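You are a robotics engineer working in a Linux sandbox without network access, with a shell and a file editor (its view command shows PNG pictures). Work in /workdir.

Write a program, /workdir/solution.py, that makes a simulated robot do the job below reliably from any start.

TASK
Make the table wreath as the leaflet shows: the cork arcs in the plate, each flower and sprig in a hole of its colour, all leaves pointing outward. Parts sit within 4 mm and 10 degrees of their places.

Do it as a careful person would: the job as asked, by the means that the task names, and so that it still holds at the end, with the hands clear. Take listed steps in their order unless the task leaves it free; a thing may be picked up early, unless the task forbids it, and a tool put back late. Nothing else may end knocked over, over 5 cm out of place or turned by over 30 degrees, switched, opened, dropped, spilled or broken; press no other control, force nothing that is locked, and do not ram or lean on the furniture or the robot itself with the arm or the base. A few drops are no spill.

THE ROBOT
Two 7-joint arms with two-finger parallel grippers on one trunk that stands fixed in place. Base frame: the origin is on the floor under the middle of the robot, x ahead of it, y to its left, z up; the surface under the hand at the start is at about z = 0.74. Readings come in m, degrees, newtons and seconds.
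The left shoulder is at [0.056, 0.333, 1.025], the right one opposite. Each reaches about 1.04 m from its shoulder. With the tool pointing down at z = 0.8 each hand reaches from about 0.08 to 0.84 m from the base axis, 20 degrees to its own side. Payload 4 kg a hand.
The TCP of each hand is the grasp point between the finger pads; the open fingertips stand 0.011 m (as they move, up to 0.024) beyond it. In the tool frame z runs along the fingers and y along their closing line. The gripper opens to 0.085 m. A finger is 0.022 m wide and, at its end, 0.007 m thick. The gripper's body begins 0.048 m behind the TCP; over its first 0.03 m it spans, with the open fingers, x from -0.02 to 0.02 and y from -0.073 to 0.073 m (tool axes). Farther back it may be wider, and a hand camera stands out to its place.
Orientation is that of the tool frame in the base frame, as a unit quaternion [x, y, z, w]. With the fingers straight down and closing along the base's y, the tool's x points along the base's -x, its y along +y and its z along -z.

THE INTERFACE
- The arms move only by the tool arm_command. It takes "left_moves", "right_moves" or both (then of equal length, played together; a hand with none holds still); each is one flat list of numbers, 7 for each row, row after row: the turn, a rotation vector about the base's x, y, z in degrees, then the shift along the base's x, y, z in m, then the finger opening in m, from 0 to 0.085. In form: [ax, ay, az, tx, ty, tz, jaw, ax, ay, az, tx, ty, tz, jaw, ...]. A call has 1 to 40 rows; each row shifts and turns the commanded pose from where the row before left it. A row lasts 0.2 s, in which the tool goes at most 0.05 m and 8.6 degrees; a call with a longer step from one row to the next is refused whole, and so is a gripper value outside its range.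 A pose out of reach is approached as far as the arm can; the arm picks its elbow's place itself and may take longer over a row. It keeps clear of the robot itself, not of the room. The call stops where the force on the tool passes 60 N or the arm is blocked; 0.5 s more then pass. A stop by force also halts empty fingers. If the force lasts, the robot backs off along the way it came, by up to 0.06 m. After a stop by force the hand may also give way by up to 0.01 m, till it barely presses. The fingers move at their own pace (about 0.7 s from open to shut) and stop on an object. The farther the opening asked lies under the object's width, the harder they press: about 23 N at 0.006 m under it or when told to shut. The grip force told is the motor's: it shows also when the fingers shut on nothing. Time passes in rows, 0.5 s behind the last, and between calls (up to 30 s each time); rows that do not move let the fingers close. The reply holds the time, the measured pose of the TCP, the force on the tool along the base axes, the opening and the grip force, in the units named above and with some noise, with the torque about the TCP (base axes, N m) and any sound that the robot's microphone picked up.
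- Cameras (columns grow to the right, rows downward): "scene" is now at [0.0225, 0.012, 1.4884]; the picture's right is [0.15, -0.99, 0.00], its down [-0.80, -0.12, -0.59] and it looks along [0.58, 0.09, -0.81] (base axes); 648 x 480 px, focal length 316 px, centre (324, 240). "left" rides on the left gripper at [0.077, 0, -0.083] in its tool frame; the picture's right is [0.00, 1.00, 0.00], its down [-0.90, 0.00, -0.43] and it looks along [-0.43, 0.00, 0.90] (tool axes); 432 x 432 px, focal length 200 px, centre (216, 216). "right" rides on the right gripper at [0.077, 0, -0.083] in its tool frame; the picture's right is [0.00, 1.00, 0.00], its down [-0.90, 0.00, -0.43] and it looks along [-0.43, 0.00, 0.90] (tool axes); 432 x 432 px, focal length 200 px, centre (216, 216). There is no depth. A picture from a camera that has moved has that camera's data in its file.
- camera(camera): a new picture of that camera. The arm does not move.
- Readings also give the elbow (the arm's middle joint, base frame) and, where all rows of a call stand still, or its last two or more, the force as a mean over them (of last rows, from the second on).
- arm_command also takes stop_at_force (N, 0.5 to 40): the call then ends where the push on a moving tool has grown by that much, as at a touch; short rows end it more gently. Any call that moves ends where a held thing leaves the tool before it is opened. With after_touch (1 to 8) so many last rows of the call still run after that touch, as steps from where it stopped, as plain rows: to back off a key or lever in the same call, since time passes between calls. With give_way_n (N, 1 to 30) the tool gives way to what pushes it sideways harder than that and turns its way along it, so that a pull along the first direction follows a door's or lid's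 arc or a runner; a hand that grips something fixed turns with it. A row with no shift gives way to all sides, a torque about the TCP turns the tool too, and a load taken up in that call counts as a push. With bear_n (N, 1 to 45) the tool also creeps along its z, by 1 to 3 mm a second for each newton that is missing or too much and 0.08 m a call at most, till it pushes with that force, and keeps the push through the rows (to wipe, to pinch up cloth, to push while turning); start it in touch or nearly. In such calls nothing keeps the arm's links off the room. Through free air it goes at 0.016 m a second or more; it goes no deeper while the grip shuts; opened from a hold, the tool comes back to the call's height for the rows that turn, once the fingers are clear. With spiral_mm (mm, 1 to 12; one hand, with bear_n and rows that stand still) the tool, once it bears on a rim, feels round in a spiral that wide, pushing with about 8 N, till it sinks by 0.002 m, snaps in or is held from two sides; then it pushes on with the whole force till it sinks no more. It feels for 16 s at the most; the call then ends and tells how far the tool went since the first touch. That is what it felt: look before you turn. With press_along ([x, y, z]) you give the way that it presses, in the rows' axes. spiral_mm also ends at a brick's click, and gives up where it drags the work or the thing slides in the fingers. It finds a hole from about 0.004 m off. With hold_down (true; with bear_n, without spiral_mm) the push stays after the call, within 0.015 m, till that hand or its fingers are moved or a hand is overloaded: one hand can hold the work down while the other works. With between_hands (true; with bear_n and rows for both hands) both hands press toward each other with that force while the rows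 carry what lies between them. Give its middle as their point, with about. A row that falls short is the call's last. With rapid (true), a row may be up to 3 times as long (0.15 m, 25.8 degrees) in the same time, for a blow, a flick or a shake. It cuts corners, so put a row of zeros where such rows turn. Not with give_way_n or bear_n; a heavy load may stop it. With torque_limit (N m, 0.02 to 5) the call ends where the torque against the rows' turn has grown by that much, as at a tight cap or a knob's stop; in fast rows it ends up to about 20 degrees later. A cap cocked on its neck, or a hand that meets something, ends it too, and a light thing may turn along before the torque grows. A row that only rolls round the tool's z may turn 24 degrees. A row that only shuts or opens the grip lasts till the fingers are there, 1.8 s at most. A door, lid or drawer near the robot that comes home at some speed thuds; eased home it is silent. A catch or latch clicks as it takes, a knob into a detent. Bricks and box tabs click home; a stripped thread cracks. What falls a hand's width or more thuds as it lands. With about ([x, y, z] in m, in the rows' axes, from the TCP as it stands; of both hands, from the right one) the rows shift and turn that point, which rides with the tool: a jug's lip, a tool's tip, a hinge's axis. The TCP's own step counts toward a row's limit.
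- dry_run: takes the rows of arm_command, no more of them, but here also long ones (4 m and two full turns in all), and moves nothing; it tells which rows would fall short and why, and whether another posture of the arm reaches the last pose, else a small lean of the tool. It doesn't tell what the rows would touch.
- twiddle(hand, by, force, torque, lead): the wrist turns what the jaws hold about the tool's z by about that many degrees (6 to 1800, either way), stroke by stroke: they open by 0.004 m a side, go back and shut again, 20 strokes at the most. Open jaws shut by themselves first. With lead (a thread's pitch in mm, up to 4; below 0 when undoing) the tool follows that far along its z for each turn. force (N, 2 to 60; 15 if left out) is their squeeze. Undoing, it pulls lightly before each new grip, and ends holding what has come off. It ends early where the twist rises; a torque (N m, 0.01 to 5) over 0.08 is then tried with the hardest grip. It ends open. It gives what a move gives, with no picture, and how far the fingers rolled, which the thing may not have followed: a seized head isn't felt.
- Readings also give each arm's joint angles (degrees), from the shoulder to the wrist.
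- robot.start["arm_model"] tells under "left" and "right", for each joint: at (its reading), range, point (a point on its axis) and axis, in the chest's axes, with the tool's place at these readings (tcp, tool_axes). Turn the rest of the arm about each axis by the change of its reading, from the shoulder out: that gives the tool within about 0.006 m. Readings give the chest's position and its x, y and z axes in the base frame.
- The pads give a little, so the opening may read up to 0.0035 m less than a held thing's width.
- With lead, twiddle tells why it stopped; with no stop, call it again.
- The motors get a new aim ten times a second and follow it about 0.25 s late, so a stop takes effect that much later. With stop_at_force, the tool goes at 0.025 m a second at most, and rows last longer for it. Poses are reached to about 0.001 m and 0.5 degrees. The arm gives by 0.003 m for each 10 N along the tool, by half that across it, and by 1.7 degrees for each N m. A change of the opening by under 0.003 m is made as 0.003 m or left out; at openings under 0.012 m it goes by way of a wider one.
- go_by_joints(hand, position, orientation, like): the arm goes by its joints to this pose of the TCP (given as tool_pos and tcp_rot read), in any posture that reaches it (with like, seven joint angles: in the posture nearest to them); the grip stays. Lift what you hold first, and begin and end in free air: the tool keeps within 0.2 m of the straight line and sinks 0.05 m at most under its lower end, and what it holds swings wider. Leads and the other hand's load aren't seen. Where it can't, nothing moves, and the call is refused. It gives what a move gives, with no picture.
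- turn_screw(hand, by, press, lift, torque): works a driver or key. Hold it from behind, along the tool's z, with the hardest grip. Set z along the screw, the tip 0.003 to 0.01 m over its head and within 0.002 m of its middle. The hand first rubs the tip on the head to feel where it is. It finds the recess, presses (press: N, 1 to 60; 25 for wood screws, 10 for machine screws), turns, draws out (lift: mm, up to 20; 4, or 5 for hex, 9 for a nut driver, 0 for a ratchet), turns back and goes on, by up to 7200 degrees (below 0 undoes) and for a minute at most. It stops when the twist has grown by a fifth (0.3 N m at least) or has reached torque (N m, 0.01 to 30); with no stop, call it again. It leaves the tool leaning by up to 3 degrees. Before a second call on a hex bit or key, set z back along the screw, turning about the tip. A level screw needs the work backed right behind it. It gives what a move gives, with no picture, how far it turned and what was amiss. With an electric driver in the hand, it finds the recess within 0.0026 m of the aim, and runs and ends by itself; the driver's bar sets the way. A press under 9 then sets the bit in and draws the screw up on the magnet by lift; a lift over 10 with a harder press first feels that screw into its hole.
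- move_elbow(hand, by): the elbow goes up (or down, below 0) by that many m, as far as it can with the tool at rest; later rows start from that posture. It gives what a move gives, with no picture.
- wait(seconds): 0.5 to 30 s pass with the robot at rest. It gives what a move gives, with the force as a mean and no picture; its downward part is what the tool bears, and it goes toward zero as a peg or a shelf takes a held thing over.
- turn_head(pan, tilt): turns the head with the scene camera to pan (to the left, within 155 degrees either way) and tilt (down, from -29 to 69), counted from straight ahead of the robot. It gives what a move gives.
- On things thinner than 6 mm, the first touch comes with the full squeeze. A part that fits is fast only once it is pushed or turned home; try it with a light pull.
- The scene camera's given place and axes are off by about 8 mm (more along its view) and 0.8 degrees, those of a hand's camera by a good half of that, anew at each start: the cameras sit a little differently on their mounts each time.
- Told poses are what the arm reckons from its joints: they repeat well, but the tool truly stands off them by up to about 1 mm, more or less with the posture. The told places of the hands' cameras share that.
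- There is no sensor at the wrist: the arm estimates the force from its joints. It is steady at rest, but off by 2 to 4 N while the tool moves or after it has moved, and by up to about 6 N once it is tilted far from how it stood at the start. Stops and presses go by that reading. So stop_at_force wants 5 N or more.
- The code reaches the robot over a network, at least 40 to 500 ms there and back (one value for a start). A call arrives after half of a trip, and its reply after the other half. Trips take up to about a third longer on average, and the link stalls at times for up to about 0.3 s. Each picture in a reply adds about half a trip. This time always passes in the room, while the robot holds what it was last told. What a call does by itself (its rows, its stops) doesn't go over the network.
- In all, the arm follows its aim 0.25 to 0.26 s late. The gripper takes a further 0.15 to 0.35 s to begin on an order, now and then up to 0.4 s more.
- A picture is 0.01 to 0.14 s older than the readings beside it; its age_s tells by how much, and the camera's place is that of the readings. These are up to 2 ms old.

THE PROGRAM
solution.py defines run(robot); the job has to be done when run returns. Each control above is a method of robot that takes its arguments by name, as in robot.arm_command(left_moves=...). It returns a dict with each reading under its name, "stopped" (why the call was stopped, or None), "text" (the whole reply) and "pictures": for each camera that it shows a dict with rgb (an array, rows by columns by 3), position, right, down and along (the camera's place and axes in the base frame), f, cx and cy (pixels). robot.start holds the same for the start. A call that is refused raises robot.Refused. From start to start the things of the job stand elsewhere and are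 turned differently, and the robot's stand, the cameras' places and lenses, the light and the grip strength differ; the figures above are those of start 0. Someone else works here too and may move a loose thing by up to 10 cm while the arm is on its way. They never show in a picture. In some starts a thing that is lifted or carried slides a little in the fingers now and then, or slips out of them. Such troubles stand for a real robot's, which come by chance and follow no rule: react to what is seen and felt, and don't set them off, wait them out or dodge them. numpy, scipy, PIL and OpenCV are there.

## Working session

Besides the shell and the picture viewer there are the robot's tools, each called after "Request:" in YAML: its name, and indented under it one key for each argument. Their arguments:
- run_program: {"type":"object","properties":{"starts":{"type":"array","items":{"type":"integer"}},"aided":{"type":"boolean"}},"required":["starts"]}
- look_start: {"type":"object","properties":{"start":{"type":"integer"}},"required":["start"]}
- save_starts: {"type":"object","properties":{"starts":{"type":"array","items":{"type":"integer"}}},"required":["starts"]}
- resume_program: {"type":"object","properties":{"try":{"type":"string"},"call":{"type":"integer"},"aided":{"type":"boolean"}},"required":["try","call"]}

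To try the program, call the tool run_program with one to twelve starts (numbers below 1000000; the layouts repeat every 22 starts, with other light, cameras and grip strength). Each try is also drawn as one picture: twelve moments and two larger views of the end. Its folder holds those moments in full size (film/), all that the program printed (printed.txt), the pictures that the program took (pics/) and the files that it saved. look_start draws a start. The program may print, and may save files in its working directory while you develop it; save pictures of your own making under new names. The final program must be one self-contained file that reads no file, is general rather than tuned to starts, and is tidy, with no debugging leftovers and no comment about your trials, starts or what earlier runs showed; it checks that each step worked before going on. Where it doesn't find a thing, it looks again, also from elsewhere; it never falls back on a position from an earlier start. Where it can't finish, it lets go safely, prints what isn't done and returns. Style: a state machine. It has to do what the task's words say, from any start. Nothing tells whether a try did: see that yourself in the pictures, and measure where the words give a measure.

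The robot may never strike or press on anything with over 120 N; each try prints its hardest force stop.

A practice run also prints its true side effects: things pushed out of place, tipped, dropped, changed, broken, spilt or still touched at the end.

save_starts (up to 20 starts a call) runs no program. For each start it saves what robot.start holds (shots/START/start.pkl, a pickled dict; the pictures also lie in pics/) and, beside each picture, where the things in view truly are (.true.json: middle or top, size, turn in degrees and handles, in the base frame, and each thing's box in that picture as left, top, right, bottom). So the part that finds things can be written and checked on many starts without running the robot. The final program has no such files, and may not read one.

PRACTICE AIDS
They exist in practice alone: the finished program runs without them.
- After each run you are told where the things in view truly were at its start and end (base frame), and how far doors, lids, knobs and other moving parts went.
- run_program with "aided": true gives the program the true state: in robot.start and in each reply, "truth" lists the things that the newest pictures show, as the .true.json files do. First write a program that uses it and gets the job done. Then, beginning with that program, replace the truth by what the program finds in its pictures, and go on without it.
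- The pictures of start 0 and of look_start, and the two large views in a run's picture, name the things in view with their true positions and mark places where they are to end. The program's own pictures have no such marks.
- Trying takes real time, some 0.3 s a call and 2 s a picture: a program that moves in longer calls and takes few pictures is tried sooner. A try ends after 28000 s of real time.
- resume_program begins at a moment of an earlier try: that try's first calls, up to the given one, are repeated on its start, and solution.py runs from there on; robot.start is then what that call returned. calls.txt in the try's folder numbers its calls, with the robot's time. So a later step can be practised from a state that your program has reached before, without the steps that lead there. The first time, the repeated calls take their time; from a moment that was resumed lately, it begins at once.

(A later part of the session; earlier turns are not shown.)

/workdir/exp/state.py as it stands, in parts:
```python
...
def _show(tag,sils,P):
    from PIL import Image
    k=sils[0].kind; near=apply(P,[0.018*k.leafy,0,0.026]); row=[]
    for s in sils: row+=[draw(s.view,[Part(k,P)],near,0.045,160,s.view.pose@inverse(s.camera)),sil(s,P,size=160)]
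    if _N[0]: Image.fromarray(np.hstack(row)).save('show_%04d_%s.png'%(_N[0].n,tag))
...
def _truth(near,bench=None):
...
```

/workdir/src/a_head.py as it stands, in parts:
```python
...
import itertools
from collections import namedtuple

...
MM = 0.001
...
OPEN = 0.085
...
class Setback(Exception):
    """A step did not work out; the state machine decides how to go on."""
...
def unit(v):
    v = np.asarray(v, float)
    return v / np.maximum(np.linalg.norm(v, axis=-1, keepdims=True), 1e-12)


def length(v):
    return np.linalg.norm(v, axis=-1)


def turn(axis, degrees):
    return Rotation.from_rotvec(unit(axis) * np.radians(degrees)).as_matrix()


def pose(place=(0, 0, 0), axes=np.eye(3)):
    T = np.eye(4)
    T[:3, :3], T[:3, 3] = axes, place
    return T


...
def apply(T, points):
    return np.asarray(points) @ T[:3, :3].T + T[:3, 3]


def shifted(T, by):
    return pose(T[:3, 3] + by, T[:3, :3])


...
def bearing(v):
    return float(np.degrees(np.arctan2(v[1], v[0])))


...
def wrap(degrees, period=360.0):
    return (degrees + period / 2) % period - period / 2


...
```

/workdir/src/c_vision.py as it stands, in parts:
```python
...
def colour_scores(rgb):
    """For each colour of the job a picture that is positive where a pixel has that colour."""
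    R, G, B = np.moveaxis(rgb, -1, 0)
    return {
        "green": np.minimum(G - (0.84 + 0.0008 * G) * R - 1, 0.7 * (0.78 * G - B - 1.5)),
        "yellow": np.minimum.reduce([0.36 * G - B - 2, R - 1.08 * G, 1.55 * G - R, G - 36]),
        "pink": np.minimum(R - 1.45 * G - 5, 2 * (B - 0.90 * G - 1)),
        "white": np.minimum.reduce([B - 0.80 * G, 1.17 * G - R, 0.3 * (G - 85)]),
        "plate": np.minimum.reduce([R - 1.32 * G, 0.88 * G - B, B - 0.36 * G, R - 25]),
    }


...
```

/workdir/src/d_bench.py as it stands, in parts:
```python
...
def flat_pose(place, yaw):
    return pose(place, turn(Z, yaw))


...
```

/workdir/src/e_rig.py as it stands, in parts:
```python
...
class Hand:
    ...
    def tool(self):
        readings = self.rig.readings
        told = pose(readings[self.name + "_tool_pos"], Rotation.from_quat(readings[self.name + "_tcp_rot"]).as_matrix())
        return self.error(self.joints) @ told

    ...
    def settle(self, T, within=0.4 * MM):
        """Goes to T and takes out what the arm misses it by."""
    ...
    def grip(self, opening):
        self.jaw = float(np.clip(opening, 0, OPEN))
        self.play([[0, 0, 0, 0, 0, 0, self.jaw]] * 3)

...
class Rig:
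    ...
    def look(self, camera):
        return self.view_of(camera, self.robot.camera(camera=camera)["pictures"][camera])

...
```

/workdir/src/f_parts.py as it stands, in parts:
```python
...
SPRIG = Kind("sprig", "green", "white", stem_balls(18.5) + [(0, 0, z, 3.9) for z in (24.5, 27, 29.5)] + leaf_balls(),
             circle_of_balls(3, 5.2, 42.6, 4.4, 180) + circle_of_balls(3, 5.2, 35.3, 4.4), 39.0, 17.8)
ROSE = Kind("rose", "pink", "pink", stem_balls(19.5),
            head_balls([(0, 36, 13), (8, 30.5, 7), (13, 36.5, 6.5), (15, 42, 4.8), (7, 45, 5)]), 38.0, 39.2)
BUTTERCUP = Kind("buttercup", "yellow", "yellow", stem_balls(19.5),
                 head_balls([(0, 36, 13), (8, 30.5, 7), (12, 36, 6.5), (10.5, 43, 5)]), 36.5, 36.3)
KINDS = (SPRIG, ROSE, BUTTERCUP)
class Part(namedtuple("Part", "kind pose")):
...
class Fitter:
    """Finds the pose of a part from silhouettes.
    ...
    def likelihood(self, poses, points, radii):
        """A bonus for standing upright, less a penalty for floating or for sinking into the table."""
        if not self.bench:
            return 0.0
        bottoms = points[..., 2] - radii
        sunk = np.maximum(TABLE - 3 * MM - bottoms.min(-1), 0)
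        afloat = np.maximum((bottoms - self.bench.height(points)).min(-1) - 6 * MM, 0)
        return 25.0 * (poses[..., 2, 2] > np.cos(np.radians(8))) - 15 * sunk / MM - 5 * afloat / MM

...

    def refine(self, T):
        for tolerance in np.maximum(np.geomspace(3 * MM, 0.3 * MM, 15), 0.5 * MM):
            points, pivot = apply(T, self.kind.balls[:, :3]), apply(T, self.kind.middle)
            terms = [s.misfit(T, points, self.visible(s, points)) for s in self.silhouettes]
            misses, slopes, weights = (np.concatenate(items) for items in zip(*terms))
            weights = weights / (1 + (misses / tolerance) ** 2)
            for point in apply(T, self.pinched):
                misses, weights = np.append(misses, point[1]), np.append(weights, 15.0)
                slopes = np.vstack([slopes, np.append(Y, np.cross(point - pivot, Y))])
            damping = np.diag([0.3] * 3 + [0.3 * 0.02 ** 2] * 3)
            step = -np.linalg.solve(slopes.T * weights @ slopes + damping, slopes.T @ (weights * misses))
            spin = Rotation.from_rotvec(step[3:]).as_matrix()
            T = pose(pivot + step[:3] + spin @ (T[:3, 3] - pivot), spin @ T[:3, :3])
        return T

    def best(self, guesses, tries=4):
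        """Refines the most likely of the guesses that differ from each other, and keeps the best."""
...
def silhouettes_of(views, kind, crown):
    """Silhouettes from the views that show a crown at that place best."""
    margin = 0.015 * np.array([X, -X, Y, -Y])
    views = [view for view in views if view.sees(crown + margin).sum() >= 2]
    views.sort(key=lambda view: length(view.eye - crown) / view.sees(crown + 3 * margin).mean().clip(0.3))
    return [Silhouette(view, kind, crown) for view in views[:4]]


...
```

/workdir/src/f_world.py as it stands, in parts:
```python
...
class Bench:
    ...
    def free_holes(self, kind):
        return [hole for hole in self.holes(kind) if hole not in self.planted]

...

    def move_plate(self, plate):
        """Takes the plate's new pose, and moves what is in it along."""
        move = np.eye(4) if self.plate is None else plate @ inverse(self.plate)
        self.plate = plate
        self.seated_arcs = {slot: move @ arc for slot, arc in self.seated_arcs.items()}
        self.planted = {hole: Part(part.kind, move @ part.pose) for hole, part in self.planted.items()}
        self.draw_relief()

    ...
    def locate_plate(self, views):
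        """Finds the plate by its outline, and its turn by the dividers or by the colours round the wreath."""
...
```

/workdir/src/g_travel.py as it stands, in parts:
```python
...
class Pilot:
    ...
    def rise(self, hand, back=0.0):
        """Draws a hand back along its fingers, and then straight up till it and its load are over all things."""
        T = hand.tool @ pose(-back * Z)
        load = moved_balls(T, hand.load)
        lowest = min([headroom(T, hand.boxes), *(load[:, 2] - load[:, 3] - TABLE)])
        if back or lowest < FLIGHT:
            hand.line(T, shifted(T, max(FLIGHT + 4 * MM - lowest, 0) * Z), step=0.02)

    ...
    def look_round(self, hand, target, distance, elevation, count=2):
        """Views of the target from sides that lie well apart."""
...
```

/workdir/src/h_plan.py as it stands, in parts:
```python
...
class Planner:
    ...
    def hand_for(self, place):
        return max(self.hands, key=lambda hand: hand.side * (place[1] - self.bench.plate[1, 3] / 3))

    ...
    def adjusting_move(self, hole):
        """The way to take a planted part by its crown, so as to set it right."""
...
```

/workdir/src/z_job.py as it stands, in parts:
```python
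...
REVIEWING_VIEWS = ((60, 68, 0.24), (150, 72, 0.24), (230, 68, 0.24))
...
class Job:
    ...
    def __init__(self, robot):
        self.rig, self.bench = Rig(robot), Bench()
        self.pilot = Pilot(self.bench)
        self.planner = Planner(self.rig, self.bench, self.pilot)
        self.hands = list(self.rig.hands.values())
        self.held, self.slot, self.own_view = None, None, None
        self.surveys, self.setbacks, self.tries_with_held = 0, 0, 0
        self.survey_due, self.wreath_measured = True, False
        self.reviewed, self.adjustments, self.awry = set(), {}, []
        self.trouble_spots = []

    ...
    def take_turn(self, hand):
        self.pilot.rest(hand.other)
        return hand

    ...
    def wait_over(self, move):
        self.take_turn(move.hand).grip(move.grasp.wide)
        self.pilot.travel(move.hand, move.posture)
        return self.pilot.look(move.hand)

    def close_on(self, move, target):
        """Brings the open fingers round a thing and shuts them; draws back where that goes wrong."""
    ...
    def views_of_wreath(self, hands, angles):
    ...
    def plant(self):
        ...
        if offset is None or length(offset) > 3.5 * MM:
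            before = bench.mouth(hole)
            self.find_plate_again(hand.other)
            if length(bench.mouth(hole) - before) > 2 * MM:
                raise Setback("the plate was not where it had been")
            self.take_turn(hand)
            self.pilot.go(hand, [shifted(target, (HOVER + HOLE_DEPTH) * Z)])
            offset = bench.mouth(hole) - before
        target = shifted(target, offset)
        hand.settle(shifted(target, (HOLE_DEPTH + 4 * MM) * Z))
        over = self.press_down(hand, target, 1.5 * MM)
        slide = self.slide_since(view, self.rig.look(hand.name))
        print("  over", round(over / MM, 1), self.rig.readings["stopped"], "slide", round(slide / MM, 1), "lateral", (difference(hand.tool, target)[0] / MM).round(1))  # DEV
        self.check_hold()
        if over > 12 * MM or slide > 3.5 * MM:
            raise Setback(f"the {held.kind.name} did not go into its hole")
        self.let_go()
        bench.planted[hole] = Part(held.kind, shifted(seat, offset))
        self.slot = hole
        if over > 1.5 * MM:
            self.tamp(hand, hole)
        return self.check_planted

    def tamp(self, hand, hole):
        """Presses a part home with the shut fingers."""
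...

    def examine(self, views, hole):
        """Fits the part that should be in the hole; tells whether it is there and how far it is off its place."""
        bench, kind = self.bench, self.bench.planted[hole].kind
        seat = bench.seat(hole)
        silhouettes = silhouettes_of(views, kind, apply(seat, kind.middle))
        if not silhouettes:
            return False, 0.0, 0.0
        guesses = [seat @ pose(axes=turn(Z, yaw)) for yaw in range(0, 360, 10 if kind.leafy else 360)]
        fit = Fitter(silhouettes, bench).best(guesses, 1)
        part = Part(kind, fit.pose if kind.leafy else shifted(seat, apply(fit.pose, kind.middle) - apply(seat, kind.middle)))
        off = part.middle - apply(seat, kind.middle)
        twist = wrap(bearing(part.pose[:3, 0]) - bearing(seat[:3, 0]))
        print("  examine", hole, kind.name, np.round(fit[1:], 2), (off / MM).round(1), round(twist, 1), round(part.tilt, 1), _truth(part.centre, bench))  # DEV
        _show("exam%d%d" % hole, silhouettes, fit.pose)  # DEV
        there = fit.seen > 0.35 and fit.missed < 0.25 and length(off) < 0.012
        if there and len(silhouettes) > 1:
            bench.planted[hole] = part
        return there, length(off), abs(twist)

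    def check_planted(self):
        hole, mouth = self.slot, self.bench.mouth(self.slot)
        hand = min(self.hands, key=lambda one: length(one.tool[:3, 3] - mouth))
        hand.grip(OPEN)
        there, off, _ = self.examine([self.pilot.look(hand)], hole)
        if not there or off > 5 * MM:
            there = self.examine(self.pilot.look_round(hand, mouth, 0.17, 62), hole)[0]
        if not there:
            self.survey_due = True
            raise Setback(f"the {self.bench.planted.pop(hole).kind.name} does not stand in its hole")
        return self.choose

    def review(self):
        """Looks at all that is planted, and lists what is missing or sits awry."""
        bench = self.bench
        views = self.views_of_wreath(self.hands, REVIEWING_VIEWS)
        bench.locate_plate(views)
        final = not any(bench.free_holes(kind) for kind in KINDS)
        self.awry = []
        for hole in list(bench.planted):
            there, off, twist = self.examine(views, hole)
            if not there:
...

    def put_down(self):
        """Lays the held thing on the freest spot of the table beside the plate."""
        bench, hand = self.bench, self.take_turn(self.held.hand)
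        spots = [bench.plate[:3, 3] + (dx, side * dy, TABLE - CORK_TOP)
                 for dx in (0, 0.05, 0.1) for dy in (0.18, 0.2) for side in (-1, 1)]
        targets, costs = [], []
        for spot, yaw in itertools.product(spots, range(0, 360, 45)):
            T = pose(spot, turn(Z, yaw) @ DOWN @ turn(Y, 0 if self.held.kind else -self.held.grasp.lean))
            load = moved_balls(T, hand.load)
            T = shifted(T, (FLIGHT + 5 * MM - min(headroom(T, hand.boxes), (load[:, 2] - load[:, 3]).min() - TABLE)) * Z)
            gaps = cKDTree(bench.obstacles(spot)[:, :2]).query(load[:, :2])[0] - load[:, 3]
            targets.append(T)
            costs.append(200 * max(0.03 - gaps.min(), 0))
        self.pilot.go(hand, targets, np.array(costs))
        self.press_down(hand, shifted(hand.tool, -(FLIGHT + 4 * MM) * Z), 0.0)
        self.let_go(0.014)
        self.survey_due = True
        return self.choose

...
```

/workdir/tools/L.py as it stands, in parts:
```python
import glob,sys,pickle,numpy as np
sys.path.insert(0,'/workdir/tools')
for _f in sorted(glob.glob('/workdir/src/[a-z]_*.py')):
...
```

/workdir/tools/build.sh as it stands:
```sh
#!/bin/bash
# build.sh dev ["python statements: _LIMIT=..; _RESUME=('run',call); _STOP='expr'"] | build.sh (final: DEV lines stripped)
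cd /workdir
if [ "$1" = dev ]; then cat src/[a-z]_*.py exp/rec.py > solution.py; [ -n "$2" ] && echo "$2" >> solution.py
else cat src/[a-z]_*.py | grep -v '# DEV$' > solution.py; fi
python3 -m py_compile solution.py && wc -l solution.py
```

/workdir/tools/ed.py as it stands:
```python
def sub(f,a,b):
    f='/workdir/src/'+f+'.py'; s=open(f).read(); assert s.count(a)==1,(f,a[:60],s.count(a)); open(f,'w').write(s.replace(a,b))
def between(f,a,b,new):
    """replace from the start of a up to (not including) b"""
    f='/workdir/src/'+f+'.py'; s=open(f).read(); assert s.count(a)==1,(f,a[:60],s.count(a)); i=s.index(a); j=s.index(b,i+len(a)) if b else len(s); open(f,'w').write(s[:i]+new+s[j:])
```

View /workdir/tmp/a.png

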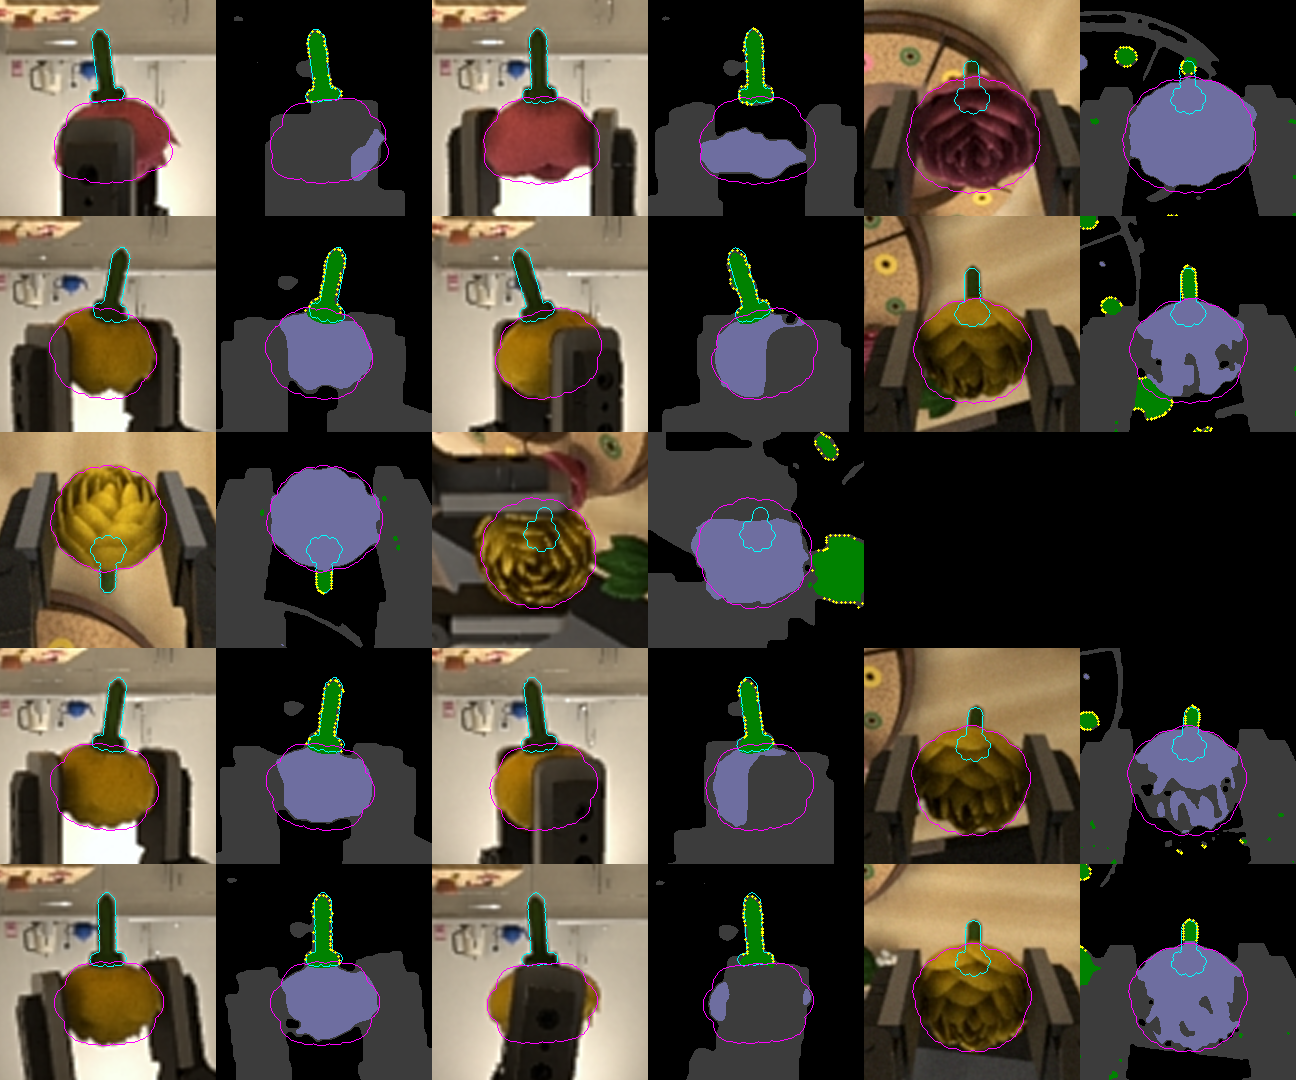

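```bash
cd /workdir; cat > tmp/p.py <<'E'
import sys; sys.path.insert(0,'/workdir/tools')
from ed import *
sub('c_vision','''np.minimum(R - 1.45 * G - 5, 2 * (B - 0.90 * G - 1)),''','''np.maximum(np.minimum(R - 1.45 * G - 5, 2 * (B - 0.90 * G - 1)),
                           np.minimum(R - 1.95 * G - 8, 2 * (B - 0.68 * G - 1))),''')
sub('f_parts','[(0, 36, 13), (8, 30.5, 7), (13, 36.5, 6.5), (15, 42, 4.8), (7, 45, 5)]','[(0, 35, 12), (7, 30, 6.5), (12.5, 36, 6.5), (15, 41, 4.3), (7, 43, 4.5)]')
sub('f_parts','[(0, 36, 13), (8, 30.5, 7), (12, 36, 6.5), (10.5, 43, 5)]','[(0, 35, 12), (7, 30, 6.5), (11.3, 35.5, 6.5), (10, 41.5, 4.8)]')
sub('f_parts','''        return 25.0 * (poses[..., 2, 2] > np.cos(np.radians(8))) - 15 * sunk / MM - 5 * afloat / MM''','''        upright = poses[..., 2, 2] > np.cos(np.radians(8))
        return (25.0 if self.kind.leafy else 60.0) * upright - 15 * sunk / MM - 5 * afloat / MM''')
sub('f_parts','''    def refine(self, T):
        for tol''','''    def refine(self, T):
        """The nearby pose that fits best.  A flower that stands, and so hides its stem, is kept upright."""
        stands = self.bench and not self.kind.leafy and T[2, 2] > 0.9999
        damping = np.diag([0.3] * 3 + [1e4 if stands else 0.3 * 0.02 ** 2] * 3)
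        for tol''')
sub('f_parts','''            damping = np.diag([0.3] * 3 + [0.3 * 0.02 ** 2] * 3)
''','')
between('z_job','    def examine','    def put_down','''    def examine(self, views, hole):
        """The part in the hole as the views show it, or None where it is not there."""
        bench, kind = self.bench, self.bench.planted[hole].kind
        seat = bench.seat(hole)
        silhouettes = silhouettes_of(views, kind, apply(seat, kind.middle))
        if not silhouettes:
            return None
        guesses = [seat @ pose(axes=turn(Z, yaw)) for yaw in range(0, 360, 10 if kind.leafy else 360)]
        fit = Fitter(silhouettes, bench).best(guesses, 1)
        part = Part(kind, fit.pose)
        off = part.middle - apply(seat, kind.middle)
        if len(silhouettes) == 1:
            off = np.cross(off, unit(silhouettes[0].view.eye - part.middle))
        print("  examine", hole, kind.name, np.round(fit[2:4], 2), (off / MM).round(1), round(wrap(bearing(part.pose[:3, 0]) - bearing(seat[:3, 0])), 1), round(part.tilt, 1), _truth(part.centre, bench))  # DEV
        _show("exam%d%d" % hole, silhouettes, fit.pose)  # DEV
        return part if fit.seen > 0.35 and fit.missed < 0.25 and length(off[:2]) < 7 * MM and off[2] < 0.014 else None

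    def check_planted(self):
        hole, mouth = self.slot, self.bench.mouth(self.slot)
        hand = min(self.hands, key=lambda one: length(one.tool[:3, 3] - mouth))
        hand.grip(OPEN)
        if not (self.examine([self.pilot.look(hand)], hole)
                or self.examine(self.pilot.look_round(hand, mouth, 0.17, 62), hole)):
            self.survey_due = True
            raise Setback(f"the {self.bench.planted.pop(hole).kind.name} does not stand in its hole")
        return self.choose

    def review(self):
        """Looks at all that is planted, and lists what is missing, stands proud or is turned."""
        bench = self.bench
        views = self.views_of_wreath(self.hands, REVIEWING_VIEWS)
        bench.locate_plate(views)
        final = not any(bench.free_holes(kind) for kind in KINDS)
        self.awry = []
        for hole in list(bench.planted):
            part = self.examine(views, hole)
            if part:
                bench.planted[hole] = part
                if bench.stands_proud(hole) or bench.twist(hole) > (6.5 if final else 4.5):
                    self.awry.append(hole)
            else:
                self.survey_due = True
                del bench.planted[hole]
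        if any(self.adjustments[hole] < 2 for hole in self.awry):
            return self.adjust
        if not self.survey_due:
            self.reviewed.add(BUTTERCUP if final else SPRIG)
        return self.choose

    def adjust(self):
        """Presses home each part that stands proud, and turns each sprig whose leaf is off."""
        bench = self.bench
        for hole in [hole for hole in self.awry if self.adjustments[hole] < 2]:
            self.adjustments[hole] += 1
            if bench.stands_proud(hole):
                self.tamp(self.take_turn(self.planner.hand_for(bench.mouth(hole))), hole)
                continue
            move = self.planner.adjusting_move(hole)
            self.wait_over(move)
            self.close_on(move, move.target)
            mouth, spin = bench.mouth(hole), bearing(bench.seat(hole)[:3, 0]) - bearing(bench.planted[hole].pose[:3, 0])
            move.hand.settle(flat_pose(mouth, spin) @ pose(-mouth) @ move.target)
            move.hand.grip(move.hand.opening + 8 * MM)
            self.pilot.rise(move.hand, 0.03)
            bench.planted[hole] = Part(SPRIG, bench.seat(hole))
        return self.choose

''')
sub('z_job','set(), {}, []','set(), Counter(), []')
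sub('a_head','import namedtuple','import Counter, namedtuple')
sub('f_world','''    def move_plate(self''','''    def stands_proud(self, hole):
        return self.planted[hole].pose[2, 3] - self.seat(hole)[2, 3] > 3 * MM

    def twist(self, hole):
        """By how much the leaf of the part in the hole is turned from pointing outward."""
        part = self.planted[hole]
        return part.kind.leafy * abs(wrap(bearing(part.pose[:3, 0]) - bearing(self.seat(hole)[:3, 0])))

    def shift_arc(self, slot, by):
        """Follows an arc that has shifted within the play that it has in the plate."""
        self.seated_arcs[slot] = shifted(self.seated_arcs[slot], by)
        self.planted.update({hole: Part(part.kind, shifted(part.pose, by))
                             for hole, part in self.planted.items() if hole[0] == slot})

    def move_plate(self''')
sub('z_job','''        target = shifted(target, offset)
        hand.settle''','''        else:
            bench.shift_arc(hole[0], offset)
        target = shifted(target, offset)
        hand.settle''')
sub('z_job','Part(held.kind, shifted(seat, offset))','Part(held.kind, bench.seat(hole))')
E
python3 tmp/p.py; tools/build.sh dev "_LIMIT=1300"
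```

```text
2247 solution.py
```

Request:
run_program:
  starts: [3,5]
  aided: true

```text
start 3: the program ran to its end; ended at 1722 s after 799 calls; force stops 0; side effects: wr bud broken; wr bud broken; wr rose broken; picture: runs/014_start3/film.png
truly, at the start (base frame, m): wreath plate middle [0.533, -0.09, 0.748], turned 177.0 degrees; cork arc middle [0.383, 0.102, 0.752], turned -6.0 degrees; cork arc middle [0.587, 0.126, 0.752], turned 4.0 degrees; cork arc middle [0.375, -0.27, 0.752], turned -180.0 degrees; cork arc middle [0.565, -0.27, 0.752], turned -180.0 degrees; paper rose middle [0.339, 0.376, 0.765], turned 158.0 degrees; paper buttercup middle [0.289, 0.201, 0.765], turned -36.0 degrees; paper buttercup middle [0.658, 0.293, 0.765], turned 133.0 degrees; paper rose middle [0.417, 0.378, 0.765], turned 127.0 degrees; paper buttercup middle [0.677, 0.223, 0.765], turned -132.0 degrees; paper rose middle [0.536, 0.388, 0.765], turned 84.0 degrees; paper rose middle [0.752, 0.224, 0.765], turned 81.0 degrees; paper buttercup middle [0.59, 0.185, 0.753], turned 61.0 degrees; leaf sprig middle [0.288, -0.357, 0.761], turned -86.0 degrees; leaf sprig middle [0.382, -0.471, 0.768], turned -91.0 degrees; leaf sprig middle [0.263, -0.466, 0.745], turned 162.0 degrees
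truly, at the end (base frame, m): wreath plate middle [0.533, -0.09, 0.748], turned 177.0 degrees; cork arc middle [0.596, -0.032, 0.76], turned -48.0 degrees; cork arc middle [0.47, -0.146, 0.76], turned 133.0 degrees; cork arc middle [0.477, -0.026, 0.76], turned 42.0 degrees; cork arc middle [0.59, -0.152, 0.76], turned -138.0 degrees; paper rose middle [0.581, -0.169, 0.778], turned 144.0 degrees; paper buttercup middle [0.624, -0.112, 0.778], turned -91.0 degrees; paper buttercup middle [0.511, -0.179, 0.778], turned 165.0 degrees; paper rose middle [0.453, -0.137, 0.778], turned 84.0 degrees; paper buttercup middle [0.556, 0.003, 0.778], turned -165.0 degrees; paper rose middle [0.485, -0.008, 0.778], turned -49.0 degrees; paper rose middle [0.614, -0.04, 0.778], turned 44.0 degrees; paper buttercup middle [0.443, -0.066, 0.778], turned 67.0 degrees; leaf sprig middle [0.632, -0.162, 0.775], turned -36.0 degrees; leaf sprig middle [0.655, -0.07, 0.775], turned 12.0 degrees; leaf sprig middle [0.411, -0.109, 0.775], turned -167.0 degrees
[170] fetch_part: the sprig is not where it was | [205] fetch_part: the sprig is not where it was | [324] plant: the sprig did not go into its hole | [609] plant: the rose did not go into its hole | [796] The wreath is made. real 1326

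start 5: the program ran to its end; ended at 2319 s after 1012 calls; force stops 0; side effects: wr rose broken; wr bud broken; wr bud broken; wr rose broken; wr bud broken; wr rose broken; picture: runs/014_start5/film.png
truly, at the start (base frame, m): wreath plate middle [0.416, 0.132, 0.748], turned -90.0 degrees; cork arc middle [0.228, 0.133, 0.752], turned 91.0 degrees; cork arc middle [0.525, 0.309, 0.752], turned -1.0 degrees; cork arc middle [0.321, -0.074, 0.752], turned -169.0 degrees; cork arc middle [0.546, -0.061, 0.752], turned 177.0 degrees; paper rose middle [0.247, 0.504, 0.765], turned -177.0 degrees; paper buttercup middle [0.383, 0.506, 0.771], turned 114.0 degrees; paper buttercup middle [0.601, 0.448, 0.765], turned -157.0 degrees; paper rose middle [0.39, 0.334, 0.765], turned 29.0 degrees; paper buttercup middle [0.253, 0.578, 0.765], turned 164.0 degrees; paper rose middle [0.297, 0.353, 0.765], turned -160.0 degrees; paper rose middle [0.596, 0.556, 0.765], turned 1.0 degrees; paper buttercup middle [0.441, 0.581, 0.765], turned 88.0 degrees; leaf sprig middle [0.272, -0.15, 0.762], turned 14.0 degrees; leaf sprig middle [0.382, -0.295, 0.761], turned 74.0 degrees; leaf sprig middle [0.238, -0.274, 0.761], turned 91.0 degrees
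truly, at the end (base frame, m): wreath plate middle [0.416, 0.133, 0.748], turned -89.0 degrees; cork arc middle [0.356, 0.071, 0.76], turned 135.0 degrees; cork arc middle [0.475, 0.193, 0.76], turned -44.0 degrees; cork arc middle [0.477, 0.073, 0.76], turned -134.0 degrees; cork arc middle [0.356, 0.193, 0.76], turned 46.0 degrees; paper rose middle [0.338, 0.079, 0.778], turned 75.0 degrees; paper buttercup middle [0.398, 0.039, 0.778], turned 55.0 degrees; paper buttercup middle [0.433, 0.225, 0.778], turned -150.0 degrees; paper rose middle [0.493, 0.186, 0.778], turned -49.0 degrees; paper buttercup middle [0.324, 0.151, 0.778], turned 70.0 degrees; paper rose middle [0.363, 0.211, 0.778], turned -141.0 degrees; paper rose middle [0.469, 0.055, 0.778], turned -178.0 degrees; paper buttercup middle [0.508, 0.115, 0.778], turned 44.0 degrees; leaf sprig middle [0.348, 0.029, 0.775], turned -123.0 degrees; leaf sprig middle [0.442, 0.012, 0.775], turned -75.0 degrees; leaf sprig middle [0.295, 0.107, 0.775], turned -167.0 degrees
[278] fetch_part: no way to take the sprig | [286] fetch_part: the sprig does not lie as it seemed to | [291] fetch_part: the sprig is not where it was | [305] hand_over: the left arm found no way | [343] fetch_part: no way to take the sprig | [397] fetch_part: the sprig is not where it was | ...17... | [867] plant: the buttercup did not go into its hole | [1012] The wreath is made. real 1770
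```

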